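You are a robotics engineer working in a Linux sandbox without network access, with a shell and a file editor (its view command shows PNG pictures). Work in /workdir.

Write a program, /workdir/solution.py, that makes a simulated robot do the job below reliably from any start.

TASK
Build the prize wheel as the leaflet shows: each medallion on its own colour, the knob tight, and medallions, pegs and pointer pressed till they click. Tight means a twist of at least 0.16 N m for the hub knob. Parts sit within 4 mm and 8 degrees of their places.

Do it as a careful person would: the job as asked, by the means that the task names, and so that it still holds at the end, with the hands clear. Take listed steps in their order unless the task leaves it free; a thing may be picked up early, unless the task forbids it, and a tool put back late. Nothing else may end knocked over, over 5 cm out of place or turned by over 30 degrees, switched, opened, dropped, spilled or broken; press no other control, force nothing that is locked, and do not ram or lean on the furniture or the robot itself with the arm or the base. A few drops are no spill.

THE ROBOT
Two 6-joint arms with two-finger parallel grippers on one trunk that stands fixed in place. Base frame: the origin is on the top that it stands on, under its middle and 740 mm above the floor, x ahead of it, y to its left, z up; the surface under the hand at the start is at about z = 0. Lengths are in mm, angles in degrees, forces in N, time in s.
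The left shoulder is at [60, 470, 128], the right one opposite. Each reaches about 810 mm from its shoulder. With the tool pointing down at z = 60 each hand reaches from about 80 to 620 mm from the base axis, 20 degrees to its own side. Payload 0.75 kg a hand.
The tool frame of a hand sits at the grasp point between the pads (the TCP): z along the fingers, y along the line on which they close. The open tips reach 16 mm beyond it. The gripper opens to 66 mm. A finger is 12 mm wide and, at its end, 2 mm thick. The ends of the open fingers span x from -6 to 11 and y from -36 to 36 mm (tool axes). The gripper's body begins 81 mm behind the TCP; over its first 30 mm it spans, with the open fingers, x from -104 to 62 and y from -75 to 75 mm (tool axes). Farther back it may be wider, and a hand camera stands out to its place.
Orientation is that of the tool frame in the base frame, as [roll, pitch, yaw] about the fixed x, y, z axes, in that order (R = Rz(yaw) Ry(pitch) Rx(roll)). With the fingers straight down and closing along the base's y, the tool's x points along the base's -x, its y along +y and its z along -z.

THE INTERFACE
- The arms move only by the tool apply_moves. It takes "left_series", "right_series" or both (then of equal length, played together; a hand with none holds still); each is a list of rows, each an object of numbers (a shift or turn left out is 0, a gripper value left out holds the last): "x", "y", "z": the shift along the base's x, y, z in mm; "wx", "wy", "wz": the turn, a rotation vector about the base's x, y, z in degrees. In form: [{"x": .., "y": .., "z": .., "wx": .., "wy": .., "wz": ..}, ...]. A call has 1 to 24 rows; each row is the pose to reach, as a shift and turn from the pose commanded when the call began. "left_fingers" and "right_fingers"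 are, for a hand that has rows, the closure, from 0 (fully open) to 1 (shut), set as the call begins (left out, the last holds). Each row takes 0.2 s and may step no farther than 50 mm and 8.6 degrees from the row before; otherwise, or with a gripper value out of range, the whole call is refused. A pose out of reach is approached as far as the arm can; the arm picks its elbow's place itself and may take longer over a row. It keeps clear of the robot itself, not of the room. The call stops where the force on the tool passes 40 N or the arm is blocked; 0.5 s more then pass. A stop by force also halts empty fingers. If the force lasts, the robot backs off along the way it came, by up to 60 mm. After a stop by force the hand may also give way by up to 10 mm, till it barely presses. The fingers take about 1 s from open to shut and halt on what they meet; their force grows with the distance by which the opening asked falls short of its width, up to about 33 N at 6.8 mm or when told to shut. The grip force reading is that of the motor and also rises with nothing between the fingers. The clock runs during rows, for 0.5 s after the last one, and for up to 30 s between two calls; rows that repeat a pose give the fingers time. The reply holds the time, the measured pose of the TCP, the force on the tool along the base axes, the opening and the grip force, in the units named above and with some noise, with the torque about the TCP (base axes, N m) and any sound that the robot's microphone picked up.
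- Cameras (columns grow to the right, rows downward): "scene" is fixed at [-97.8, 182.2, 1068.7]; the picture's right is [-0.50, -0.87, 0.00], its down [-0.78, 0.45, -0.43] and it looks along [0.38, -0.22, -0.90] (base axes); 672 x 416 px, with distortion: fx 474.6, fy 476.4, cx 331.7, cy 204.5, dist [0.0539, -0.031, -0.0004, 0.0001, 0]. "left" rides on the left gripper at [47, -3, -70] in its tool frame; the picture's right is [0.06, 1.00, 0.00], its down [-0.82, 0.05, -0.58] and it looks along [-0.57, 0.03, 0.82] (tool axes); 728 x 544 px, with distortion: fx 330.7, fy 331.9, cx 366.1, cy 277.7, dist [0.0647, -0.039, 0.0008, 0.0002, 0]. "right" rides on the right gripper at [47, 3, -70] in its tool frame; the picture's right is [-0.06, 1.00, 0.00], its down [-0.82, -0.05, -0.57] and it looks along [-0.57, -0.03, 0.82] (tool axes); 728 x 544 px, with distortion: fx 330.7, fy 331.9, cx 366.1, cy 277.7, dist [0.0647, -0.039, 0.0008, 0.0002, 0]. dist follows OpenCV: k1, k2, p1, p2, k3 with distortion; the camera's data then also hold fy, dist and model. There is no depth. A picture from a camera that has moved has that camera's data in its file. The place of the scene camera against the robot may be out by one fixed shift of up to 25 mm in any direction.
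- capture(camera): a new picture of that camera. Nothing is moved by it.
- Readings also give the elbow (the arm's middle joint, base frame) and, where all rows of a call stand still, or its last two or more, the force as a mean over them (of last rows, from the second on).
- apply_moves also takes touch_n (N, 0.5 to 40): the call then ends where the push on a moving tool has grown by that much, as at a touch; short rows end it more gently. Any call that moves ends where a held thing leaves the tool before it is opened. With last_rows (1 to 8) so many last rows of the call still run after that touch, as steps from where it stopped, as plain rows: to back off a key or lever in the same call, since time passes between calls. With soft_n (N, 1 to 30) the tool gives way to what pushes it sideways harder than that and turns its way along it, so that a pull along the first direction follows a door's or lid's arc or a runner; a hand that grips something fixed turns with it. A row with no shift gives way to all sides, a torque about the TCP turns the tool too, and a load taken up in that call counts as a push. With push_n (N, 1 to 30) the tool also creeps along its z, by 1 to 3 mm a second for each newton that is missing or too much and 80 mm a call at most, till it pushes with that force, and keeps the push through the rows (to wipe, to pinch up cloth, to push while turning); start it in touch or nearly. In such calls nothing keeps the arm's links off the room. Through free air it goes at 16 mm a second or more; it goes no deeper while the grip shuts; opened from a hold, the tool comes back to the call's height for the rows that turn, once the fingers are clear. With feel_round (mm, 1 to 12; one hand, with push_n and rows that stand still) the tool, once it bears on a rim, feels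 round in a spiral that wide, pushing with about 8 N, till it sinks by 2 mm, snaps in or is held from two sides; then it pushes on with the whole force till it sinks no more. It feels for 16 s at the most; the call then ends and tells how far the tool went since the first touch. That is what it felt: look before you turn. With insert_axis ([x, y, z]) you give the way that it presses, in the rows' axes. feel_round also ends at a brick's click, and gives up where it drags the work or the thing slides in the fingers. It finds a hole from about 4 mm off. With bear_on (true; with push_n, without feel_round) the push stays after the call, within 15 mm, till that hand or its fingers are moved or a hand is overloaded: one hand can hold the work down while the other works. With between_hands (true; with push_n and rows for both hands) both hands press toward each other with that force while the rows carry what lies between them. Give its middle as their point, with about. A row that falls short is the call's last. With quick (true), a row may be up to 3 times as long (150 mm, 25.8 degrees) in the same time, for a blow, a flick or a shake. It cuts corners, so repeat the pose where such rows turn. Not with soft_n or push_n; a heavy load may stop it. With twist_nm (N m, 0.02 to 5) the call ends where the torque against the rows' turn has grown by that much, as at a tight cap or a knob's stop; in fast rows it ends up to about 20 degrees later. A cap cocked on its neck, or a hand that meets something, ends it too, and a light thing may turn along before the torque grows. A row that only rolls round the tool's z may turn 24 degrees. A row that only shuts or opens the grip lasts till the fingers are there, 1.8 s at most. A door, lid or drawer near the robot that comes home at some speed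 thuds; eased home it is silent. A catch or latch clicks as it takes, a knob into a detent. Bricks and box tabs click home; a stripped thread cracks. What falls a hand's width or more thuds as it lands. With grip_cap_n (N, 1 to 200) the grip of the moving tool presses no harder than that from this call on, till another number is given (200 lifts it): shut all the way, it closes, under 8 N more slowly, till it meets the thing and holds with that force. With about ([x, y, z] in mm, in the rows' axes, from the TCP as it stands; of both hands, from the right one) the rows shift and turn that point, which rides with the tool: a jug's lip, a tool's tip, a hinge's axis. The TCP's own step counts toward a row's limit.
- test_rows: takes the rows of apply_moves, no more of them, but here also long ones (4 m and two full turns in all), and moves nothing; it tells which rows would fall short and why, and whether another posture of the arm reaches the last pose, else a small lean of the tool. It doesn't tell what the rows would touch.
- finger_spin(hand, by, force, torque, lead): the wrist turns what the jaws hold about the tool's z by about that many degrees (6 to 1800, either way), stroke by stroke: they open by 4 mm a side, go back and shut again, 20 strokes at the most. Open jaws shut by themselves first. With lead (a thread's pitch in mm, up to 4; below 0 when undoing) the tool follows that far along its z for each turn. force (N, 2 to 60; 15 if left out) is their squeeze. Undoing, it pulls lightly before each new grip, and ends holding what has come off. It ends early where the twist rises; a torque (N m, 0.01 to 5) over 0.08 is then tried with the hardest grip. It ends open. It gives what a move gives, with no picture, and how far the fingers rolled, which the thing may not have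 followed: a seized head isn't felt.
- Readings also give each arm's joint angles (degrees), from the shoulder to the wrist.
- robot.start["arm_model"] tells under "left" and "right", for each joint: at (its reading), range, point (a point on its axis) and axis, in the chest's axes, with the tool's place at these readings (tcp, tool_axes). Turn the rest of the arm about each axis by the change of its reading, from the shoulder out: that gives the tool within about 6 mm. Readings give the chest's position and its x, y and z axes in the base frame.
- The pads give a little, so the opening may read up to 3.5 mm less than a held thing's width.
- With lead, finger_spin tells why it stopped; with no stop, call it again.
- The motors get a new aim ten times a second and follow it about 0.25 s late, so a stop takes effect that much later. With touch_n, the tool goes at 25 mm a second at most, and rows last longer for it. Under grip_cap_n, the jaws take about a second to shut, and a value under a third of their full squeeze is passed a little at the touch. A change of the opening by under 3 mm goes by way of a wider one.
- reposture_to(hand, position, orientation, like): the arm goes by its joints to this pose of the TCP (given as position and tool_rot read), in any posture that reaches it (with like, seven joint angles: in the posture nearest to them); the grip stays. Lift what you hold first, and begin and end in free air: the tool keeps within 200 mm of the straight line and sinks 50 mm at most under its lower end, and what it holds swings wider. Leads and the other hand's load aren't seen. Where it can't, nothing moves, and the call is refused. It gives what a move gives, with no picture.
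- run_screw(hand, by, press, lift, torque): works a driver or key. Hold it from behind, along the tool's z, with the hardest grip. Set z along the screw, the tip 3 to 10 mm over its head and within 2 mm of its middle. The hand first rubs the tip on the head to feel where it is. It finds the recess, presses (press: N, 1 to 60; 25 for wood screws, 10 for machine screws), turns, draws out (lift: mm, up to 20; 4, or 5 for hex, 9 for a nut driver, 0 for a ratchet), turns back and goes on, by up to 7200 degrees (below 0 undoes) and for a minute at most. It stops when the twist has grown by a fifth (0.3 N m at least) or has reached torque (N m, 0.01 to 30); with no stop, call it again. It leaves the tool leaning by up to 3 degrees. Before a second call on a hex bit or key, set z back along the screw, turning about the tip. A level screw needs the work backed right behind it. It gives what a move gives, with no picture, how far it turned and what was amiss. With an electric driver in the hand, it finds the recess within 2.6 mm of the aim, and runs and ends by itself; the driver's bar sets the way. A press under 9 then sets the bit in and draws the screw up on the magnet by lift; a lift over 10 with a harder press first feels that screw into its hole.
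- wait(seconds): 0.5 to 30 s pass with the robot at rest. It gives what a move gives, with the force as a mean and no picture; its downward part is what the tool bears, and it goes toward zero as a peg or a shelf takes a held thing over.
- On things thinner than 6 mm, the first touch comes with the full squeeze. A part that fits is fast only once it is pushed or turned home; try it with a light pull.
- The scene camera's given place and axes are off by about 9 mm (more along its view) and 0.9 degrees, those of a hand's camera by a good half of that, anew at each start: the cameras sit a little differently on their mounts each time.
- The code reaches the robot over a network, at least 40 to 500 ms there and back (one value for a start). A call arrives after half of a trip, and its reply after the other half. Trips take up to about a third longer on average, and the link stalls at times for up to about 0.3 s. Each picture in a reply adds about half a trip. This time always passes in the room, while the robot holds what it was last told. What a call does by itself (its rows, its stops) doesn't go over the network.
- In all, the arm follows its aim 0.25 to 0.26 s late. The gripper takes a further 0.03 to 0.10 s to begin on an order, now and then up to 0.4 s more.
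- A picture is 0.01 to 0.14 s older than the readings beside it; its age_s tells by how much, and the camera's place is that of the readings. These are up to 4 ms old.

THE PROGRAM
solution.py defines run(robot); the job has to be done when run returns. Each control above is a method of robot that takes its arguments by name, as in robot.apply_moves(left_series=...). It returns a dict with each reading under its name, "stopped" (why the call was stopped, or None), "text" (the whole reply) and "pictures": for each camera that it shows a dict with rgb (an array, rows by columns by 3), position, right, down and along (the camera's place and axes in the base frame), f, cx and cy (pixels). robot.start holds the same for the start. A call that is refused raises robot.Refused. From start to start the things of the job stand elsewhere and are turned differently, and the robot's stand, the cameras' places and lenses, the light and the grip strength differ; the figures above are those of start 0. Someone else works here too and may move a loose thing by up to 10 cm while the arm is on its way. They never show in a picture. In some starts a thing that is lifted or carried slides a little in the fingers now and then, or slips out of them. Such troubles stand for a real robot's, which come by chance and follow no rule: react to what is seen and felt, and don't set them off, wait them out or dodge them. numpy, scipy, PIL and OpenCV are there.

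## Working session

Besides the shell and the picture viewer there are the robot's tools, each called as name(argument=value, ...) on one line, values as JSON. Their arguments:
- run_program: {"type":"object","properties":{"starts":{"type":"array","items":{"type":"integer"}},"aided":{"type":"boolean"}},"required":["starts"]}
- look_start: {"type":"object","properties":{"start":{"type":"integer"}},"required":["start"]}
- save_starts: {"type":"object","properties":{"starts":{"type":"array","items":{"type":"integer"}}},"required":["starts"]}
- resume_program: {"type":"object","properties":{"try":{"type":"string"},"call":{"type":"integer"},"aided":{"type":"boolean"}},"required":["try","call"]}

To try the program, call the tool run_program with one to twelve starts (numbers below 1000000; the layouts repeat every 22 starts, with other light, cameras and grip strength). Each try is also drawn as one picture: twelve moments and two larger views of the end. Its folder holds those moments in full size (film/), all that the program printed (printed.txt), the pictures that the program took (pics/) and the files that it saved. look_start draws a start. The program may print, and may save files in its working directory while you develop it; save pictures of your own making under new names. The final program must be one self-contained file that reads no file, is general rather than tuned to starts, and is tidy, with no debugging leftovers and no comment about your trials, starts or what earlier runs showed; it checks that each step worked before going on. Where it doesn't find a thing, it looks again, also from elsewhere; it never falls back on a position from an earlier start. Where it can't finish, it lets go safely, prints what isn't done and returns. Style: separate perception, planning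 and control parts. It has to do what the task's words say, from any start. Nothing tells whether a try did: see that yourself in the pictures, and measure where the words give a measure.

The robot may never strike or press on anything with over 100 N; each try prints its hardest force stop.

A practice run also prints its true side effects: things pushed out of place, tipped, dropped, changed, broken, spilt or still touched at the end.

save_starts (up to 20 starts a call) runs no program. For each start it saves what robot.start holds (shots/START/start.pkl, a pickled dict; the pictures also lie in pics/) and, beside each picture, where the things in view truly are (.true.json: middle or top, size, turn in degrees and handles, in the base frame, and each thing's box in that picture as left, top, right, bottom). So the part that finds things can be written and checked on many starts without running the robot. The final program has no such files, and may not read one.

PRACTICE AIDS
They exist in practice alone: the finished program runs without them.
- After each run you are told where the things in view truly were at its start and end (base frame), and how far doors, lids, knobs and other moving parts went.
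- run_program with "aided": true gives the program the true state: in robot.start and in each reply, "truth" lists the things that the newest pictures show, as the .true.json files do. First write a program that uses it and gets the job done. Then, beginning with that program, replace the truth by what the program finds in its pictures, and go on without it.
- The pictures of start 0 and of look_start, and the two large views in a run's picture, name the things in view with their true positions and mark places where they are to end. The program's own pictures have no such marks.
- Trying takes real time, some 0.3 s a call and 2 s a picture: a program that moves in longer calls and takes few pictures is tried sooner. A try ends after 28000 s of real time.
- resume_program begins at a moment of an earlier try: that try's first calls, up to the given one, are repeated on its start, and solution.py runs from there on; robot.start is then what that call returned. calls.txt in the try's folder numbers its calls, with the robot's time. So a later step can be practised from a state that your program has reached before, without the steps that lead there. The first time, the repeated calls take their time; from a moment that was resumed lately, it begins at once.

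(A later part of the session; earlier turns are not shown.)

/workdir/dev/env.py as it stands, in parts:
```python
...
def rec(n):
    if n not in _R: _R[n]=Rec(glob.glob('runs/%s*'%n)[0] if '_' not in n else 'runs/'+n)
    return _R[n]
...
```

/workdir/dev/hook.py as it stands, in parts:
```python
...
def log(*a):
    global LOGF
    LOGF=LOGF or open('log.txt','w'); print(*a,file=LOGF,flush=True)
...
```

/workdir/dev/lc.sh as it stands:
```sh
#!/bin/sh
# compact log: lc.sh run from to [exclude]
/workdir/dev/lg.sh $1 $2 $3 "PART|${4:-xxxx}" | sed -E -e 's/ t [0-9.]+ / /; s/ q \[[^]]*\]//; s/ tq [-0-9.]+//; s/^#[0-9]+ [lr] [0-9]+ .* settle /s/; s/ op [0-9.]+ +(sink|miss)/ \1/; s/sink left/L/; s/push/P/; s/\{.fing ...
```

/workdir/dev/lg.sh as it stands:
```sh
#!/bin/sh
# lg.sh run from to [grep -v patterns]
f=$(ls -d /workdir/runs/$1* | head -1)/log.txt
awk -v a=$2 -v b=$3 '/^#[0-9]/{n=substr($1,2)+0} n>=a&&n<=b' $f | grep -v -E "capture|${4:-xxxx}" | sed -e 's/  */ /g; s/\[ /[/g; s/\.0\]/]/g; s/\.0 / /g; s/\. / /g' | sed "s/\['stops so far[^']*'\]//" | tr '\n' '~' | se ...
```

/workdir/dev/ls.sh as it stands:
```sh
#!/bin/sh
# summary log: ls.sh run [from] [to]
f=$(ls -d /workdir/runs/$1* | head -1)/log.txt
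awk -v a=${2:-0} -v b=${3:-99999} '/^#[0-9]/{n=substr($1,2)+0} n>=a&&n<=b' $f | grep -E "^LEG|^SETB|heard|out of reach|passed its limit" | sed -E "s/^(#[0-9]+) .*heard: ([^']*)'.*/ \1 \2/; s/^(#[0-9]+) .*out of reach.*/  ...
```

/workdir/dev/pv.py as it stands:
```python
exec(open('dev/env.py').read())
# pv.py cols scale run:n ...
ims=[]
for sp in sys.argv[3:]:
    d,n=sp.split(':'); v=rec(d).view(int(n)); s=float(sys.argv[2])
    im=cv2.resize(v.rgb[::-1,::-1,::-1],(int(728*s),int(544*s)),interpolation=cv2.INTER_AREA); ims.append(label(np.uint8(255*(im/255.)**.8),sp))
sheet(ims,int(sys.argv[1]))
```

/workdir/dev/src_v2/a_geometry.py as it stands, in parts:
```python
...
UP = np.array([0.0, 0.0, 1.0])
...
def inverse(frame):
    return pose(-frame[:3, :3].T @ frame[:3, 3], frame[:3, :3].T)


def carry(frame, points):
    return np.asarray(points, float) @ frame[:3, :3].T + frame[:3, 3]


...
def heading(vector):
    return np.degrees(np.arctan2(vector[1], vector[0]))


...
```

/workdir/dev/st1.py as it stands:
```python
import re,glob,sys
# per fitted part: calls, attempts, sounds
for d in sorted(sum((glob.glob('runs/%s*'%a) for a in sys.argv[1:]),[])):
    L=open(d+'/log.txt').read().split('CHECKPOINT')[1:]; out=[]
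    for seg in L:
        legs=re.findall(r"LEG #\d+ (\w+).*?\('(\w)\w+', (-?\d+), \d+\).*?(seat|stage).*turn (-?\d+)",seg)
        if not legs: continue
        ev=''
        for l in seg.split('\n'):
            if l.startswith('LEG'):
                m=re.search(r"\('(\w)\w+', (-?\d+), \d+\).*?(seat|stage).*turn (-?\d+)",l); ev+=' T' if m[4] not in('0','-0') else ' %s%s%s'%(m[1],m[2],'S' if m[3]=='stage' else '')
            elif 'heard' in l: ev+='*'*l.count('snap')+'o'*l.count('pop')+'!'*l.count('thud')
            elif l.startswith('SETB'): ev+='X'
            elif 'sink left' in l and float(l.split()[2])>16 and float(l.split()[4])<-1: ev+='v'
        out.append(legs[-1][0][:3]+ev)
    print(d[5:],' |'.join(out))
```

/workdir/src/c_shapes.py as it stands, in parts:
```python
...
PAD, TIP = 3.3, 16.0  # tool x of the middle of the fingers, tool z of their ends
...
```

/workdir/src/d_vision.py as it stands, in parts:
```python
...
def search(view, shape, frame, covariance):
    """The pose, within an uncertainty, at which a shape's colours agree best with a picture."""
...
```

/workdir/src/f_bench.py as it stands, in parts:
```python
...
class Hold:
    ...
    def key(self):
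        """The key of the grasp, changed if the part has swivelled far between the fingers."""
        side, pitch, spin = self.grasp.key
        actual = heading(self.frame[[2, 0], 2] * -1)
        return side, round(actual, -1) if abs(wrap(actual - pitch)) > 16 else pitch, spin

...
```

run_program(starts=[45,49,62,37,24,25,26,29], aided=true)

```text
start 45: the program ran to its end; ended at 1546 s after 845 calls; force stops 0; side effects: none; picture: runs/042_start45/film.png
truly, at the start (base frame, mm): wheel base middle [308.0, 90.0, 45.0], turned -90.0 degrees; nylon bearing middle [103.0, -151.0, 6.0], turned -12.0 degrees; prize wheel middle [309.0, 386.0, 20.0], turned -88.0 degrees; long spacer middle [324.0, -435.0, 29.0], turned -50.0 degrees; red medallion middle [380.0, -335.0, 15.0], turned 51.0 degrees; yellow medallion middle [245.0, -124.0, 15.0], turned -147.0 degrees; green medallion middle [474.0, -148.0, 11.0], turned -18.0 degrees; blue medallion middle [330.0, -295.0, 15.0], turned 13.0 degrees; white medallion middle [464.0, 2.0, 11.0], turned 39.0 degrees; hub knob middle [467.0, -315.0, 9.0], turned -123.0 degrees; black medallion middle [457.0, -256.0, 11.0], turned -13.0 degrees; brass peg middle [240.0, -222.0, 19.0], turned 144.0 degrees; brass peg middle [454.0, -41.0, 15.0], turned 8.0 degrees; brass peg middle [135.0, -32.0, 15.0], turned 103.0 degrees; brass peg middle [255.0, -319.0, 10.0], turned 104.0 degrees; brass peg middle [215.0, -307.0, 10.0], turned -123.0 degrees
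truly, at the end (base frame, mm): wheel base middle [308.0, 90.0, 45.0], turned -90.0 degrees; prize wheel middle [308.0, 110.0, 50.0], turned -89.0 degrees; long spacer middle [308.0, -13.0, 51.0], turned 10.0 degrees; red medallion middle [309.0, 55.0, 53.0], turned -10.0 degrees; yellow medallion middle [356.0, 83.0, 53.0], turned -101.0 degrees; green medallion middle [356.0, 138.0, 53.0], turned 163.0 degrees; blue medallion middle [308.0, 165.0, 53.0], turned 177.0 degrees; white medallion middle [260.0, 137.0, 53.0], turned 85.0 degrees; hub knob middle [308.0, 110.0, 76.0], turned -149.0 degrees; black medallion middle [261.0, 82.0, 53.0], turned -13.0 degrees; brass peg middle [267.0, 180.0, 58.0], turned 133.0 degrees; brass peg middle [269.0, 39.0, 58.0], turned -22.0 degrees; brass peg middle [227.0, 109.0, 58.0], turned 42.0 degrees; brass peg middle [350.0, 39.0, 59.0], turned -26.0 degrees; brass peg middle [348.0, 181.0, 59.0], turned 109.0 degrees; brass peg middle [390.0, 111.0, 59.0], turned 7.0 degrees
the knob is twisted tight with 0.41 N m
[]
DONE
calls 845 real 1526 robot 1320 cpu 136 mem 316

start 49: the program ran to its end; ended at 1671 s after 848 calls; force stops 0; side effects: none; picture: runs/042_start49/film.png
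truly, at the start (base frame, mm): wheel base middle [308.0, 90.0, 45.0], turned -90.0 degrees; nylon bearing middle [328.0, -412.0, 6.0], turned 49.0 degrees; prize wheel middle [324.0, 401.0, 20.0], turned -67.0 degrees; long spacer middle [274.0, -215.0, 33.0], turned -10.0 degrees; red medallion middle [276.0, -120.0, 15.0], turned 20.0 degrees; yellow medallion middle [482.0, -236.0, 11.0], turned 26.0 degrees; green medallion middle [134.0, -96.0, 11.0], turned -98.0 degrees; blue medallion middle [171.0, -349.0, 11.0], turned -51.0 degrees; white medallion middle [289.0, -169.0, 15.0], turned 162.0 degrees; hub knob middle [391.0, -130.0, 13.0], turned -30.0 degrees; black medallion middle [471.0, -143.0, 11.0], turned -140.0 degrees; brass peg middle [136.0, -221.0, 15.0], turned 109.0 degrees; brass peg middle [216.0, -210.0, 10.0], turned 149.0 degrees; brass peg middle [311.0, -253.0, 19.0], turned 61.0 degrees; brass peg middle [283.0, -295.0, 19.0], turned 86.0 degrees; brass peg middle [141.0, -290.0, 15.0], turned -33.0 degrees
truly, at the end (base frame, mm): wheel base middle [308.0, 90.0, 45.0], turned -90.0 degrees; prize wheel middle [308.0, 109.0, 50.0], turned -89.0 degrees; long spacer middle [308.0, -12.0, 51.0], turned 7.0 degrees; red medallion middle [309.0, 54.0, 53.0], turned 36.0 degrees; yellow medallion middle [356.0, 82.0, 53.0], turned 146.0 degrees; green medallion middle [356.0, 137.0, 53.0], turned 48.0 degrees; blue medallion middle [308.0, 164.0, 53.0], turned 25.0 degrees; white medallion middle [260.0, 136.0, 53.0], turned 74.0 degrees; hub knob middle [308.0, 110.0, 76.0], turned -73.0 degrees; black medallion middle [261.0, 81.0, 53.0], turned 142.0 degrees; brass peg middle [348.0, 180.0, 58.0], turned -40.0 degrees; brass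 peg middle [269.0, 38.0, 59.0], turned 34.0 degrees; brass peg middle [266.0, 179.0, 59.0], turned -66.0 degrees; brass peg middle [227.0, 108.0, 58.0], turned -34.0 degrees; brass peg middle [390.0, 110.0, 58.0], turned 87.0 degrees; brass peg middle [350.0, 39.0, 58.0], turned -87.0 degrees
the knob is twisted tight with 0.50 N m
[]
DONE
calls 848 real 1692 robot 1468 cpu 137 mem 312

start 62: the program ran to its end; ended at 1649 s after 840 calls; force stops 0; side effects: none; picture: runs/042_start62/film.png
truly, at the start (base frame, mm): wheel base middle [308.0, 90.0, 45.0], turned -90.0 degrees; nylon bearing middle [301.0, -273.0, 10.0], turned 53.0 degrees; prize wheel middle [331.0, 365.0, 20.0], turned -66.0 degrees; long spacer middle [173.0, -139.0, 29.0], turned -33.0 degrees; red medallion middle [352.0, -406.0, 11.0], turned 117.0 degrees; yellow medallion middle [128.0, -178.0, 11.0], turned 172.0 degrees; green medallion middle [465.0, -142.0, 11.0], turned 152.0 degrees; blue medallion middle [165.0, -30.0, 11.0], turned -9.0 degrees; white medallion middle [381.0, -275.0, 15.0], turned 83.0 degrees; hub knob middle [480.0, -245.0, 9.0], turned 128.0 degrees; black medallion middle [171.0, -258.0, 11.0], turned -67.0 degrees; brass peg middle [328.0, -88.0, 10.0], turned 0.0 degrees; brass peg middle [380.0, -211.0, 19.0], turned 111.0 degrees; brass peg middle [259.0, -50.0, 8.0], turned 118.0 degrees; brass peg middle [441.0, -1.0, 15.0], turned 82.0 degrees; brass peg middle [257.0, -338.0, 19.0], turned 30.0 degrees
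truly, at the end (base frame, mm): wheel base middle [308.0, 90.0, 45.0], turned -90.0 degrees; prize wheel middle [308.0, 110.0, 50.0], turned -92.0 degrees; long spacer middle [308.0, -12.0, 51.0], turned -48.0 degrees; red medallion middle [306.0, 55.0, 53.0], turned -171.0 degrees; yellow medallion middle [354.0, 80.0, 53.0], turned -38.0 degrees; green medallion middle [357.0, 135.0, 53.0], turned -49.0 degrees; blue medallion middle [310.0, 165.0, 53.0], turned 10.0 degrees; white medallion middle [261.0, 139.0, 53.0], turned 21.0 degrees; hub knob middle [308.0, 110.0, 76.0], turned 106.0 degrees; black medallion middle [259.0, 84.0, 53.0], turned -135.0 degrees; brass peg middle [270.0, 182.0, 58.0], turned -1.0 degrees; brass peg middle [390.0, 106.0, 58.0], turned 152.0 degrees; brass peg middle [352.0, 179.0, 58.0], turned -29.0 degrees; brass peg middle [264.0, 41.0, 58.0], turned 142.0 degrees; brass peg middle [226.0, 113.0, 58.0], turned 103.0 degrees; brass peg middle [346.0, 37.0, 58.0], turned -32.0 degrees
the knob is twisted tight with 0.32 N m
[]
DONE
calls 840 real 1708 robot 1511 cpu 125 mem 318

start 37: the program ran to its end; ended at 1094 s after 585 calls; force stops 0; side effects: none; picture: runs/042_start37/film.png
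truly, at the start (base frame, mm): wheel base middle [308.0, 90.0, 45.0], turned -90.0 degrees; nylon bearing middle [467.0, -214.0, 6.0], turned -139.0 degrees; prize wheel middle [346.0, 390.0, 20.0], turned -74.0 degrees; long spacer middle [387.0, -201.0, 33.0], turned -120.0 degrees; red medallion middle [210.0, -371.0, 11.0], turned 139.0 degrees; yellow medallion middle [155.0, -139.0, 11.0], turned -130.0 degrees; green medallion middle [482.0, -296.0, 11.0], turned -168.0 degrees; blue medallion middle [384.0, -151.0, 15.0], turned -1.0 degrees; white medallion middle [282.0, -325.0, 15.0], turned -177.0 degrees; hub knob middle [75.0, -199.0, 9.0], turned -31.0 degrees; black medallion middle [127.0, -330.0, 11.0], turned 69.0 degrees; brass peg middle [392.0, -233.0, 19.0], turned -12.0 degrees; brass peg middle [219.0, -55.0, 15.0], turned -176.0 degrees; brass peg middle [122.0, -201.0, 15.0], turned 18.0 degrees; brass peg middle [404.0, -276.0, 10.0], turned -90.0 degrees; brass peg middle [329.0, -431.0, 15.0], turned -42.0 degrees
truly, at the end (base frame, mm): wheel base middle [238.0, 143.0, 45.0], turned -90.0 degrees; prize wheel middle [238.0, 163.0, 50.0], turned -120.0 degrees; long spacer middle [387.0, -201.0, 33.0], turned -120.0 degrees; red medallion middle [210.0, -371.0, 11.0], turned 139.0 degrees; yellow medallion middle [265.0, 115.0, 53.0], turned -93.0 degrees; green medallion middle [482.0, -296.0, 11.0], turned -168.0 degrees; blue medallion middle [384.0, -151.0, 15.0], turned -1.0 degrees; white medallion middle [282.0, -325.0, 15.0], turned -177.0 degrees; hub knob middle [238.0, 163.0, 76.0], turned 106.0 degrees; black medallion middle [127.0, -330.0, 11.0], turned 69.0 degrees; brass peg middle [392.0, -233.0, 19.0], turned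 -12.0 degrees; brass peg middle [219.0, -55.0, 15.0], turned -176.0 degrees; brass peg middle [122.0, -201.0, 15.0], turned 18.0 degrees; brass peg middle [404.0, -276.0, 10.0], turned -90.0 degrees; brass peg middle [329.0, -431.0, 15.0], turned -42.0 degrees; brass peg middle [155.0, -220.0, 15.0], turned 88.0 degrees
setback: something was moved during the calibration
   at 130
setback: the knob is not in the hand
   at 354
setback: stopped in row 1 (left hand): the held thing left the tool; the commanded pose is now the measured one
   at 355
setback: stopped in row 9 (left hand): the held thing left the tool; the commanded pose is now the measured one
   at 368
the knob is twisted tight with 0.52 N m
setback: no hand can turn the wheel
   at 518
setback: no hand can turn the wheel
   at 520
setback: no hand can turn the wheel
   at 522
setback: no hand can turn the wheel
   at 544
setback: no hand can turn the wheel
   at 544
setback: no hand can turn the wheel
   at 544
setback: no hand can turn the wheel
   at 564
setback: no hand can turn the wheel
   at 564
setback: no hand can turn the wheel
   at 564
setback: no hand can turn the wheel
   at 584
setback: no hand can turn the wheel
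   at 584
setback: no hand can turn the wheel
   at 584
gave up: too many setbacks
['a red medallion is not fitted', 'a green medallion is not fitted', 'a blue medallion is not fitted', 'a white medallion is not fitted', 'a black medallion is not fitted', 'a peg is not fitted', 'a peg is not fitted', 'a peg is not fitted', 'a peg is not fitted', 'a peg is not fitted', 'a peg is not fitted', 'a spacer is not fitted', 'a pointer is not fitted']
DONE
calls 585 real 959 robot 795 cpu 131 mem 304

start 24: the program ran to its end; ended at 4256 s after 2205 calls; force stops 11, the hardest at 61 N; side effects: none; picture: runs/042_start24/film.png
truly, at the start (base frame, mm): wheel base middle [266.0, -21.0, 45.0], turned -90.0 degrees; nylon bearing middle [344.0, -530.0, 6.0], turned -73.0 degrees; prize wheel middle [261.0, 300.0, 20.0], turned -95.0 degrees; long spacer middle [116.0, -252.0, 29.0], turned -9.0 degrees; red medallion middle [233.0, -313.0, 15.0], turned 5.0 degrees; yellow medallion middle [67.0, -190.0, 11.0], turned -25.0 degrees; green medallion middle [417.0, -236.0, 11.0], turned 171.0 degrees; blue medallion middle [414.0, -50.0, 11.0], turned -163.0 degrees; white medallion middle [306.0, -305.0, 15.0], turned -5.0 degrees; hub knob middle [412.0, -183.0, 9.0], turned -72.0 degrees; black medallion middle [343.0, -223.0, 15.0], turned 38.0 degrees; brass peg middle [125.0, -125.0, 15.0], turned 129.0 degrees; brass peg middle [408.0, -302.0, 15.0], turned 82.0 degrees; brass peg middle [309.0, -346.0, 19.0], turned -171.0 degrees; brass peg middle [232.0, -376.0, 19.0], turned 102.0 degrees; brass peg middle [204.0, -233.0, 19.0], turned -141.0 degrees
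truly, at the end (base frame, mm): wheel base middle [266.0, -21.0, 45.0], turned -90.0 degrees; nylon bearing middle [344.0, -530.0, 6.0], turned -73.0 degrees; prize wheel middle [261.0, 300.0, 20.0], turned -95.0 degrees; long spacer middle [116.0, -252.0, 29.0], turned -9.0 degrees; red medallion middle [233.0, -313.0, 15.0], turned 11.0 degrees; yellow medallion middle [58.0, -226.0, 11.0], turned 2.0 degrees; green medallion middle [224.0, 80.0, 33.0], turned 110.0 degrees; blue medallion middle [414.0, -50.0, 11.0], turned -163.0 degrees; white medallion middle [306.0, -305.0, 15.0], turned -5.0 degrees; hub knob middle [389.0, -157.0, 16.0], turned -70.0 degrees; black medallion middle [343.0, -223.0, 15.0], turned 38.0 degrees; brass peg middle [125.0, -125.0, 15.0], turned 129.0 degrees; brass peg middle [408.0, -302.0, 15.0], turned 82.0 degrees; brass peg middle [309.0, -346.0, 19.0], turned -171.0 degrees; brass peg middle [232.0, -376.0, 19.0], turned 102.0 degrees; brass peg middle [204.0, -233.0, 19.0], turned -141.0 degrees
setback: stopped in row 4 (left hand): the force on the tool passed its limit at 40 N (the readings are from after the stop); the commanded pose is now the measured one
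   at 670
setback: stopped in row 7 (right hand): the force on the tool passed its limit at 46 N (the readings are from after the stop); the commanded pose is now the measured one
   at 781
setback: stopped in row 22 (left hand): the force on the tool passed its limit at 40 N (the readings are from after the stop); the commanded pose is now the measured one
   at 921
setback: stopped in row 7 (left hand): the force on the tool passed its limit at 46 N (the readings are from after the stop); the commanded pose is now the measured one
   at 1114
setback: stopped in row 4 (right hand): the force on the tool passed its limit at 42 N (the readings are from after the stop); the commanded pose is now the measured one
   at 1226
setback: stopped in row 19 (left hand): the force on the tool passed its limit at 44 N (the readings are from after the stop); the commanded pose is now the measured one
   at 1347
setback: stopped in row 21 (left hand): the force on the tool passed its limit at 40 N (the readings are from after the stop); the commanded pose is now the measured one
   at 1566
setback: stopped in row 3 (left hand): the force on the tool passed its limit at 41 N (the readings are from after the stop); the commanded pose is now the measured one
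   at 1567
setback: stopped in row 7 (left hand): the force on the tool passed its limit at 40 N (the readings are from after the stop); the commanded pose is now the measured one
   at 1782
setback: stopped in row 13 (right hand): the force on the tool passed its limit at 41 N (the readings are from after the stop); the commanded pose is now the measured one
   at 1931
setback: stopped in row 8 (left hand): the arm was blocked; the commanded pose is now the measured one
   at 2082
setback: stopped in row 3 (right hand): the force on the tool passed its limit at 61 N (the readings are from after the stop); the commanded pose is now the measured one
   at 2205
gave up green medallion
DONE
calls 2205 real 3272 robot 2742 cpu 454 mem 317

start 25: the program ran to its end; ended at 2372 s after 1205 calls; force stops 1, the hardest at 40 N; side effects: none; picture: runs/042_start25/film.png
truly, at the start (base frame, mm): wheel base middle [308.0, 90.0, 45.0], turned -90.0 degrees; nylon bearing middle [104.0, -197.0, 6.0], turned -117.0 degrees; prize wheel middle [356.0, 351.0, 20.0], turned -75.0 degrees; long spacer middle [120.0, -289.0, 29.0], turned 77.0 degrees; red medallion middle [183.0, -385.0, 11.0], turned -129.0 degrees; yellow medallion middle [466.0, -330.0, 11.0], turned 96.0 degrees; green medallion middle [454.0, -392.0, 11.0], turned -32.0 degrees; blue medallion middle [246.0, -252.0, 15.0], turned -169.0 degrees; white medallion middle [456.0, -14.0, 11.0], turned 53.0 degrees; hub knob middle [404.0, -278.0, 13.0], turned -123.0 degrees; black medallion middle [455.0, -181.0, 11.0], turned -79.0 degrees; brass peg middle [322.0, -231.0, 19.0], turned -89.0 degrees; brass peg middle [419.0, -196.0, 19.0], turned 101.0 degrees; brass peg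 middle [466.0, -65.0, 15.0], turned 64.0 degrees; brass peg middle [458.0, -234.0, 15.0], turned -94.0 degrees; brass peg middle [371.0, -381.0, 15.0], turned -147.0 degrees
truly, at the end (base frame, mm): wheel base middle [308.0, 90.0, 45.0], turned -90.0 degrees; nylon bearing middle [104.0, -197.0, 6.0], turned -117.0 degrees; prize wheel middle [356.0, 351.0, 20.0], turned -75.0 degrees; long spacer middle [120.0, -289.0, 29.0], turned 77.0 degrees; red medallion middle [218.0, -343.0, 20.0], turned -159.0 degrees; yellow medallion middle [467.0, -324.0, 11.0], turned 91.0 degrees; green medallion middle [434.0, -447.0, 11.0], turned -37.0 degrees; blue medallion middle [272.0, -181.0, 15.0], turned -176.0 degrees; white medallion middle [131.0, 49.0, 11.0], turned -129.0 degrees; hub knob middle [402.0, -282.0, 13.0], turned -125.0 degrees; black medallion middle [455.0, -181.0, 11.0], turned -79.0 degrees; brass peg middle [322.0, -231.0, 19.0], turned -89.0 degrees; brass peg middle [419.0, -196.0, 19.0], turned 101.0 degrees; brass peg middle [466.0, -65.0, 15.0], turned 64.0 degrees; brass peg middle [458.0, -234.0, 15.0], turned -94.0 degrees; brass peg middle [371.0, -381.0, 15.0], turned -147.0 degrees
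setback: the white medallion lies otherwise than it seemed to
   at 754
setback: stopped in row 11 (left hand): the force on the tool passed its limit at 40 N (the readings are from after the stop); the commanded pose is now the measured one
   at 983
DONE
calls 1205 real 2027 robot 1539 cpu 374 mem 336

start 26: the program ran to its end; ended at 2640 s after 1200 calls; force stops 12, the hardest at 76 N; side effects: wheel red on the floor; picture: runs/042_start26/film.png
truly, at the start (base frame, mm): wheel base middle [358.0, 40.0, 45.0], turned -90.0 degrees; nylon bearing middle [363.0, -352.0, 10.0], turned -90.0 degrees; prize wheel middle [375.0, 344.0, 20.0], turned -98.0 degrees; long spacer middle [499.0, -54.0, 29.0], turned 54.0 degrees; red medallion middle [524.0, -303.0, 11.0], turned 142.0 degrees; yellow medallion middle [132.0, -207.0, 11.0], turned -17.0 degrees; green medallion middle [192.0, -277.0, 11.0], turned -15.0 degrees; blue medallion middle [394.0, -143.0, 15.0], turned 75.0 degrees; white medallion middle [417.0, -272.0, 15.0], turned -133.0 degrees; hub knob middle [425.0, -508.0, 9.0], turned -30.0 degrees; black medallion middle [505.0, -185.0, 11.0], turned 34.0 degrees; brass peg middle [326.0, -126.0, 19.0], turned -79.0 degrees; brass peg middle [166.0, -160.0, 15.0], turned -86.0 degrees; brass peg middle [523.0, -253.0, 15.0], turned -77.0 degrees; brass peg middle [335.0, -164.0, 19.0], turned 126.0 degrees; brass peg middle [307.0, -356.0, 19.0], turned 59.0 degrees
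truly, at the end (base frame, mm): wheel base middle [358.0, 40.0, 45.0], turned -90.0 degrees; nylon bearing middle [363.0, -352.0, 10.0], turned -90.0 degrees; prize wheel middle [374.0, 349.0, 20.0], turned -100.0 degrees; long spacer middle [499.0, -54.0, 29.0], turned 54.0 degrees; yellow medallion middle [142.0, -209.0, 13.0], turned -107.0 degrees; green medallion middle [234.0, -207.0, 11.0], turned -53.0 degrees; blue medallion middle [394.0, -143.0, 15.0], turned 75.0 degrees; white medallion middle [417.0, -272.0, 15.0], turned -133.0 degrees; hub knob middle [431.0, -471.0, 9.0], turned -31.0 degrees; black medallion middle [514.0, -104.0, 11.0], turned 32.0 degrees; brass peg middle [326.0, -126.0, 19.0], turned -79.0 degrees; brass peg middle [166.0, -160.0, 15.0], turned -86.0 degrees; brass peg middle [538.0, -239.0, 6.0], turned -47.0 degrees; brass peg middle [335.0, -164.0, 19.0], turned 126.0 degrees; brass peg middle [307.0, -356.0, 19.0], turned 59.0 degrees; brass peg middle [425.0, -437.0, 15.0], turned 150.0 degrees
setback: the red medallion is not in the hand
   at 543
setback: the red medallion is not in the hand
   at 630
setback: stopped in row 4 (left hand): the force on the tool passed its limit at 43 N (the readings are from after the stop); the commanded pose is now the measured one
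   at 1189
setback: stopped in row 3 (left hand): the force on the tool passed its limit at 55 N (the readings are from after the stop); the commanded pose is now the measured one
   at 1190
setback: stopped in row 3 (left hand): the force on the tool passed its limit at 48 N (the readings are from after the stop); the commanded pose is now the measured one
   at 1191
setback: stopped in row 3 (left hand): the force on the tool passed its limit at 47 N (the readings are from after the stop); the commanded pose is now the measured one
   at 1192
setback: stopped in row 3 (left hand): the force on the tool passed its limit at 76 N (the readings are from after the stop); the commanded pose is now the measured one
   at 1193
setback: stopped in row 4 (left hand): the force on the tool passed its limit at 46 N (the readings are from after the stop); the commanded pose is now the measured one
   at 1194
setback: stopped in row 3 (left hand): the force on the tool passed its limit at 47 N (the readings are from after the stop); the commanded pose is now the measured one
   at 1195
setback: stopped in row 3 (left hand): the force on the tool passed its limit at 58 N (the readings are from after the stop); the commanded pose is now the measured one
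   at 1196
setback: stopped in row 3 (left hand): the force on the tool passed its limit at 57 N (the readings are from after the stop); the commanded pose is now the measured one
   at 1197
setback: stopped in row 4 (left hand): the force on the tool passed its limit at 45 N (the readings are from after the stop); the commanded pose is now the measured one
   at 1198
setback: stopped in row 3 (left hand): the force on the tool passed its limit at 54 N (the readings are from after the stop); the commanded pose is now the measured one
   at 1199
setback: stopped in row 3 (left hand): the force on the tool passed its limit at 61 N (the readings are from after the stop); the commanded pose is now the measured one
   at 1200
gave up green medallion
DONE
calls 1200 real 2258 robot 1649 cpu 475 mem 346

start 29: the program ran to its end; ended at 2414 s after 1051 calls; force stops 0; side effects: none; picture: runs/042_start29/film.png
truly, at the start (base frame, mm): wheel base middle [358.0, 40.0, 45.0], turned -90.0 degrees; nylon bearing middle [529.0, -441.0, 6.0], turned 155.0 degrees; prize wheel middle [408.0, 336.0, 20.0], turned -73.0 degrees; long spacer middle [463.0, -344.0, 33.0], turned 28.0 degrees; red medallion middle [198.0, -354.0, 11.0], turned 22.0 degrees; yellow medallion middle [202.0, -177.0, 11.0], turned -141.0 degrees; green medallion middle [211.0, -430.0, 11.0], turned 5.0 degrees; blue medallion middle [213.0, -291.0, 11.0], turned -86.0 degrees; white medallion middle [529.0, -342.0, 11.0], turned 79.0 degrees; hub knob middle [411.0, -438.0, 9.0], turned -152.0 degrees; black medallion middle [344.0, -251.0, 15.0], turned 64.0 degrees; brass peg middle [175.0, -275.0, 15.0], turned 107.0 degrees; brass peg middle [506.0, -208.0, 15.0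], turned 89.0 degrees; brass peg middle [204.0, -56.0, 15.0], turned 162.0 degrees; brass peg middle [318.0, -201.0, 19.0], turned 32.0 degrees; brass peg middle [355.0, -415.0, 15.0], turned 141.0 degrees
truly, at the end (base frame, mm): wheel base middle [358.0, 40.0, 45.0], turned -90.0 degrees; nylon bearing middle [529.0, -441.0, 6.0], turned 155.0 degrees; prize wheel middle [408.0, 336.0, 20.0], turned -73.0 degrees; long spacer middle [463.0, -344.0, 33.0], turned 28.0 degrees; red medallion middle [215.0, -340.0, 13.0], turned -47.0 degrees; yellow medallion middle [174.0, -181.0, 13.0], turned -80.0 degrees; green medallion middle [122.0, -52.0, 13.0], turned -64.0 degrees; blue medallion middle [200.0, -260.0, 11.0], turned -97.0 degrees; white medallion middle [529.0, -342.0, 11.0], turned 79.0 degrees; hub knob middle [412.0, -438.0, 9.0], turned -152.0 degrees; black medallion middle [344.0, -251.0, 15.0], turned 64.0 degrees; brass peg middle [175.0, -275.0, 15.0], turned 107.0 degrees; brass peg middle [506.0, -208.0, 15.0], turned 89.0 degrees; brass peg middle [204.0, -56.0, 15.0], turned 162.0 degrees; brass peg middle [318.0, -201.0, 19.0], turned 32.0 degrees; brass peg middle [355.0, -415.0, 15.0], turned 141.0 degrees
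setback: the red medallion is not where it was seen
   at 380
setback: the red medallion is not in the hand
   at 483
setback: the yellow medallion is not where it was seen
   at 585
setback: the green medallion is not where it was seen
   at 857
setback: the green medallion is not in the hand
   at 866
setback: the green medallion is not where it was seen
   at 921
DONE
calls 1051 real 1985 robot 1494 cpu 372 mem 313
```

```bash
cd /workdir; python3 dev/st1.py 042_start4 042_start6 042_start3; dev/ls.sh 042_start37 310 545 | cut -c1-150; dev/lc.sh 042_start37 340 372 | cut -c1-220
```

```text
042_start37 bea r30v |whe l0v |kno r10S l0XX l0X l0 |yel l20v* |blu TX TX TX TX TX TX TX TX TX TX TX TX
042_start45 bea l20v |whe l0v |kno r-10S l0 |yel r20v* |whi l20v* |gre T r10vv* |blu r20v* |bla T r10v*ov* |red r20v* |peg r10v* |peg r10v* |peg r20v* |peg r90S r50S l20v* |peg r50S l20v* |peg r-40S l20v* |spa r10v |poi r10v*
042_start49 bea r30v |whe l0v |kno r-10S l0 |red r10v* |gre l10v*ov* |whi T r10v* |bla r20vv* |yel T r10v* |blu T r10v* |peg r10v* |peg r10v* |peg r20v* |peg T r10v* |peg r110S l-40S l10v* |peg r50S l20v* |spa r10v |poi r10v*ov*
042_start62 bea r30v |whe l0v |kno r-10S l0 |blu l10v* |gre T r10v* |yel r20vv* |whi T r10v* |bla r20v* |red T r10v* |peg r20v* |peg r10v* |peg r20v* |peg r20v* |peg r110S r50S l20v* |peg r50S l20v* |spa r10v |poi r10v*
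#319 knob [69 -199 9] up 1 cost 2 (r 10, 0) stage 1 [125 -45 0]
#340 knob [125 -45 9] up 1 cost 1 (l 0, 0) seat [232 162 67]
SETBACK #354 the knob is not in the hand
SETBACK #355 stopped in row 1 (left hand): the held thing left the tool
#357 knob [124 -47 11] up 1 cost 1 (l 0, 0) seat [232 162 67]
SETBACK #368 stopped in row 9 (left hand): the held thing left the tool
#397 knob [153 -6 9] up 1 cost 1 (l 0, 0) seat [232 162 67]
#492 yellow [148 -137 10] up 1 cost 0 (l 20, 0) seat [260 114 41] #515 snap
#518 blue [378 -152 14] up 1 cost 0 (r 20, 0) seat [217 108 41] turn -166
SETBACK #518 no hand can turn the wheel
#520 blue [378 -152 14] up 1 cost 1 (r 20, 0) seat [217 108 41] turn -166
SETBACK #520 no hand can turn the wheel
#522 blue [378 -152 14] up 1 cost 0 (r 20, 0) seat [217 108 41] turn -166
SETBACK #522 no hand can turn the wheel
#544 blue [378 -152 14] up 1 cost 1 (r 20, 0) seat [217 108 41] turn -166
SETBACK #544 no hand can turn the wheel
#544 blue [378 -152 14] up 1 cost 1 (r 20, 0) seat [217 108 41] turn -166
SETBACK #544 no hand can turn the wheel
#544 blue [378 -152 14] up 1 cost 2 (r 20, 0) seat [217 108 41] turn -166
SETBACK #544 no hand can turn the wheel
#340 r 4 go
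LEG #340 knob [125 -45 9] up 1 cost 1.1 ('left', 0, 0) op 54 54 seat [232.3 162 67] turn 0
#341 r 21 go
#342 l 24 F0.18} [128.4 -50 119.2] f [-1.9 12.1 -1.3] op 53.8 
#343 l 2 go s[-0.5 -1.2 4.7]
 EXAM 0.71 0.76 [-1 -1.8 1.1 0 0.2 2.5] ERR [-7 0.2 1.1] tilt 0/0
#346 l 5 go s[0.6 -1.3 1.6] s[0.6 -1.2 0.9] s[0.1 0.8 0.3]
 CLOSER 0.69 [-0.1 -0.2 0.9 0.2 0.5 0.1] ERR [-7 -0.1 2] tilt 0/0 L 1.9 P -4.4
#351 l 4 [130.4 -50.5 25.4] f [-0.8 5.5 2.2] L -1.1 P -0.2
#352 l 1 F1.0} [130.8 -49.6 24.1] f [-1.6 8.7 1.2] op 30.4 
#353 l 2 [130.8 -49.6 24.1] f [-1.2 8.1 1.6] op 30.4 
#354 l 4 go
SETBACK #354 the knob is not in the hand
#355 l 2 [131.1 -48.7 66.8] f [0.9 -0.6 1.6] op 0 ['stopped in row 1 (left hand): the held thing left the tool; the commanded pose is now the measured one']
SETBACK #355 stopped in row 1 (left hand): the held thing left the tool; the commanded pose is now the measured one
#356 l 1 [131.1 -48.6 66.8] f [0.9 -2.5 0.9] op 0 
#357 l 5 go
LEG #357 knob [124 -47.1 11] up 1 cost 1.7 ('left', 0, 0) op 54 54 seat [232.3 162 67] turn 0
#358 l 2 go s[-0.6 1.1 -0.3]
 EXAM 0.74 0.77 [-0.4 3 -0.3 -0 0 2] ERR [-7.3 -0.1 1.7] tilt 0/0
#361 l 5 go s[0 0.3 -0.3]
 CLOSER 0.71 [-0.2 -0.4 0.2 0.3 0.3 0.3] ERR [-7.5 -0.6 2] tilt 1/0 L 1.9 P -4.3
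#364 l 4 [130.3 -49 25.6] f [-0.8 5.5 2.1] L -0.9 P -0.7
#365 l 1 F1.0} [130.3 -48.1 24.3] f [-1.2 6.4 1.9] op 31.1 
#366 l 2 [130.3 -48.1 24.3] f [-0.8 6.2 2.4] op 31.1 
#367 l 4 go
#368 l 17 [183.8 15.4 132.8] f [-4 10.5 -3.5] op 0 ['stopped in row 9 (left hand): the held thing left the tool; the commanded pose is now the measured one']
SETBACK #368 stopped in row 9 (left hand): the held thing left the tool; the commanded pose is now the measured one
#369 l 1 [182.8 14.4 133] f [-3.5 12 -2] op 0 
#370 l 4 F0.18} [182.9 13.1 133.2] f [-0.5 3 0.7] op 54.2 
#371 l 20 go sight Plate doubt 3.5 m 126 sh 0.61 [-0.2 0.4 -0 0 0 -0] sight Plate doubt 75.3 m 126 sh 0.61 [-0.1 0.5 -0.1 0 0 -0] sight Plate doubt 3.5 m 169 sh 0.83 [-0.4 1.3 -0.1 0 -0 -0.2] sight Plate doubt 75.3 m 169
```

```bash
cd /workdir && cat > dev/an30.py <<'EOF'
exec(open('dev/env.py').read())
import re
for d in sorted(glob.glob('runs/03[2-9]*')+glob.glob('runs/04*')):
    k=None; o=[]; prev=''
    if not os.path.exists(d+'/log.txt'): continue
    L=open(d+'/log.txt').read().split('\n')
    for i,l in enumerate(L):
        w=l.split()
        if l.startswith('LEG'): k=w[2]; key=re.search(r"\('(\w)\w+', (-?\d+)",l); first=True
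        if k=='knob' and "fingers': 1.0" in l and first:
            first=False; ops=[re.search(r' op ([\d.-]+)',x)[1] for x in L[i+1:i+12] if x.startswith('#') and ' op ' in x][:4]
            err=[x for x in L[i-14:i] if 'CLOSER' in x]; err=re.search(r'ERR \[\S+ \S+ (\S+)\]',err[-1]) if err else None
            o.append('%s%s%s z%s %s'%(w[0],key[1],key[2],err and err[1],'/'.join(dict.fromkeys(ops))))
        if 'left the tool' in l: o.append('LEFT '+k+w[0])
        if l.startswith('DROP'): break
    if o: print(d[5:],' | '.join(o))
EOF
python3 dev/an30.py; python3 dev/pv.py 2 0.7 042_start37:350 042_start37:363
```

```text
032_start0 #241r0 z1.2 31.1 | #267l0 z1.2 31.2
032_start2 #228r0 z1.2 30.4
035_start0 #329r0 z2.2 31.1/30.9 | LEFT knob#406 | LEFT knobSETBACK
035_start1 #205r0 z2.6 30.8 | #225l0 z1.3 30.4
035_start10 #335r0 z1.3 33.6/34.2/17.7/17.1 | #1213l0 z14.1 30.9/31.2/0.0 | LEFT knob#1216 | LEFT knobSETBACK
035_start2 #211r0 z2.0 30.4/0.0 | LEFT knob#214 | LEFT knobSETBACK | #290r0 z2.4 31.4
035_start21 #229r0 z1.0 31.5 | #251l0 z0.9 30.4
035_start6 #201r0 z2.0 31.4 | #223l0 z1.6 30.7/0.0 | LEFT knob#226 | LEFT knobSETBACK | #272r100 z-0.3 31.4 | #324l100 z-0.4 30.7 | #354l50 z-1.7 30.7 | #376l0 z4.0 31.4 | #417l0 z3.4 30.8/19.0/0.0 | LEFT knob#420 | LEFT knobSETBACK | #433l0 z3.7 30.5/18.9
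039_start1 #206r0 z-0.0 30.4/30.8 | #230l0 z-2.0 30.4
041_start22 #211r0 z-1.3 31.2 | #238l0 z-1.0 31.5/31.2
041_start23 #212r0 z-0.1 30.6/30.4 | #236l0 z-2.9 30.6
041_start27 #208r0 z-1.2 31.3 | #229l0 z-1.5 31.3
041_start28 #217r0 z-0.3 31.4 | #240l0 z-1.8 31.4
041_start31 #210r-20 z-0.1 30.4 | #233l0 z-2.2 30.4
041_start38 #208r0 z-1.1 31.3 | #231l0 z0.8 31.0
041_start40 #209r0 z0.1 30.9 | #235l0 z-1.3 31.3
041_start43 #209r0 z-1.8 31.4 | #231l0 z-1.2 31.4
042_start24 #144r10 z-0.2 31.3/39.3
042_start25 #145r10 z1.0 31.4/39.4
042_start26 #140r-10 z-0.8 31.4/31.1/39.2
042_start29 #138r-10 z1.0 31.2/39.2
042_start37 #328r10 z1.1 31.1 | #352l0 z2.0 30.4/0.0 | LEFT knob#355 | LEFT knobSETBACK | #365l0 z2.0 31.1/0.0 | LEFT knob#368 | LEFT knobSETBACK | #406l0 z1.4 30.6
042_start45 #209r-10 z-0.4 30.6 | #230l0 z-1.2 31.3
042_start49 #205r-10 z-1.5 31.3 | #228l0 z-1.6 30.6
042_start62 #210r-10 z-1.2 31.1 | #236l0 z-0.8 31.1
```

View /workdir/out/a.png

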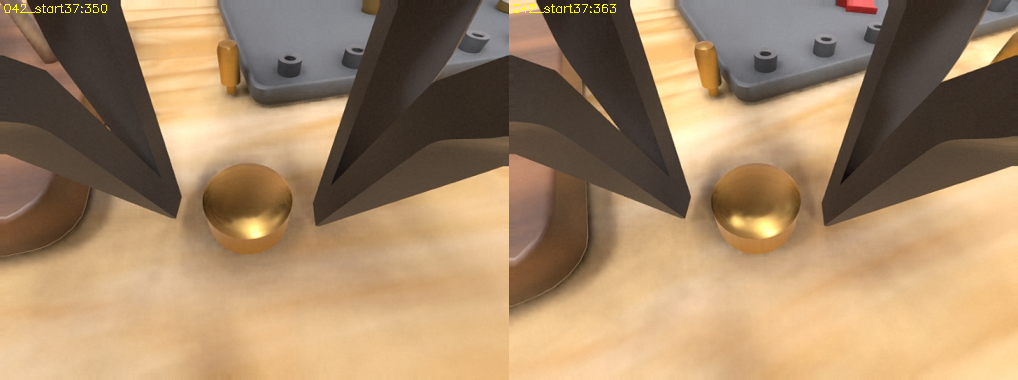

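```bash
cd /workdir && cat > dev/an31.py <<'EOF'
exec(open('dev/env.py').read())
import re
for d in sorted(glob.glob('runs/039*')+glob.glob('runs/04[12]*')):
    r=rec(d[5:]); o=[]; M={m['n']:m for m in r.meta}; last=None
    for n,tag,name,f,sh in r.D['fits']:
        if name!='knob' or n>420 or d[-2:] in '24 25 26 29': continue
        if tag=='closer': last=None
        if tag=='slipped' and last is None:
            m=M[n]; g=inverse(m['pose']@inverse(m['mount']))@f; last=n; c=carry(g,UP*8)
            o.append('#%d%s op%.1f x%.1f z%.1f p%d'%(n,m['side'][0],m['opening'],c[0]-PAD,c[2]-11,heading(g[[2,0],2]*-1)))
    if o: print(d[5:],' | '.join(o))
EOF
python3 dev/an31.py; grep -E "^#(35[2-5]|36[5-8]) " runs/042_start37/log.txt | cut -c1-100; grep -n -E "^ *(35[2-5]|36[5-8])\b" runs/042_start37/calls.txt | cut -c1-250; ls runs/042_start37
```

```text
039_start1 #211r op30.4 x-0.1 z-1.9 p0 | #235l op30.4 x-1.7 z-1.1 p0
041_start22 #216r op31.2 x-1.4 z-1.2 p0 | #243l op31.2 x-2.1 z-1.4 p0
041_start23 #217r op30.4 x-0.1 z-1.9 p0 | #241l op30.6 x-1.4 z0.3 p-1
041_start27 #213r op31.3 x-2.0 z-1.4 p0 | #234l op31.3 x-1.5 z-1.5 p0
041_start28 #222r op31.4 x-1.6 z-0.9 p1 | #246l op31.4 x0.8 z-1.3 p0
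041_start31 #215r op30.4 x-2.7 z-1.4 p-19 | #238l op30.4 x-0.2 z-1.7 p0
041_start38 #213r op31.3 x-2.1 z0.4 p0 | #236l op31.0 x0.0 z-0.6 p-1
041_start40 #214r op30.9 x0.1 z-2.6 p0 | #240l op31.3 x-0.0 z0.8 p0
041_start43 #214r op31.4 x-2.3 z-1.2 p0 | #237l op31.4 x-1.9 z-1.7 p0
042_start37 #333r op31.1 x-0.2 z-1.0 p10 | #412l op30.6 x-1.0 z-2.7 p0
042_start45 #214r op30.6 x-1.4 z-0.9 p-9 | #235l op31.3 x0.5 z-0.4 p0
042_start49 #210r op31.3 x-1.1 z-1.1 p-12 | #233l op30.6 x-0.7 z-0.5 p0
042_start62 #215r op31.1 x0.1 z-1.5 p-11 | #241l op31.1 x-1.0 z-0.9 p0
#352 l 1 {'fingers': 1.0} t 608.9 [130.8 -49.6 24.1] f [-1.6 8.7 1.2] tq 0.02 op 30.4 
#353 l 2  t 609.9 [130.8 -49.6 24.1] f [-1.2 8.1 1.6] tq -0.01 op 30.4 
#354 l 4  t 611.2 [131.3 -48.4 66.6] f [0.0 -1.4 -5.5] tq -0.03 op 0.0 
#355 l 2  t 612.0 [131.1 -48.7 66.8] f [0.9 -0.6 1.6] tq 0.01 op 0.0 ['stopped in row 1 (left hand):
#365 l 1 {'fingers': 1.0} t 625.1 [130.3 -48.1 24.3] f [-1.2 6.4 1.9] tq -0.02 op 31.1 
#366 l 2  t 626.1 [130.3 -48.1 24.3] f [-0.8 6.2 2.4] tq 0.01 op 31.1 
#367 l 4  t 627.5 [131.6 -46.7 64.5] f [1.3 -1.7 -7.0] tq -0.1 op 31.1 
#368 l 17  t 629.7 [183.8 15.4 132.8] f [-4.0 10.5 -3.5] tq 0.1 op 0.0 ['stopped in row 9 (left hand
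352:352 608.9 s apply_moves
353:353 609.9 s apply_moves
354:354 611.2 s apply_moves
355:355 612.0 s apply_moves
365:365 625.1 s apply_moves
366:366 626.1 s apply_moves
367:367 627.5 s apply_moves
368:368 629.7 s apply_moves
calls.txt
ck255.pkl
ck283.pkl
ck319.pkl
ck492.pkl
ck518.pkl
ck585.pkl
film
film.png
log.pkl
log.txt
pics
printed.txt
solution.py
```

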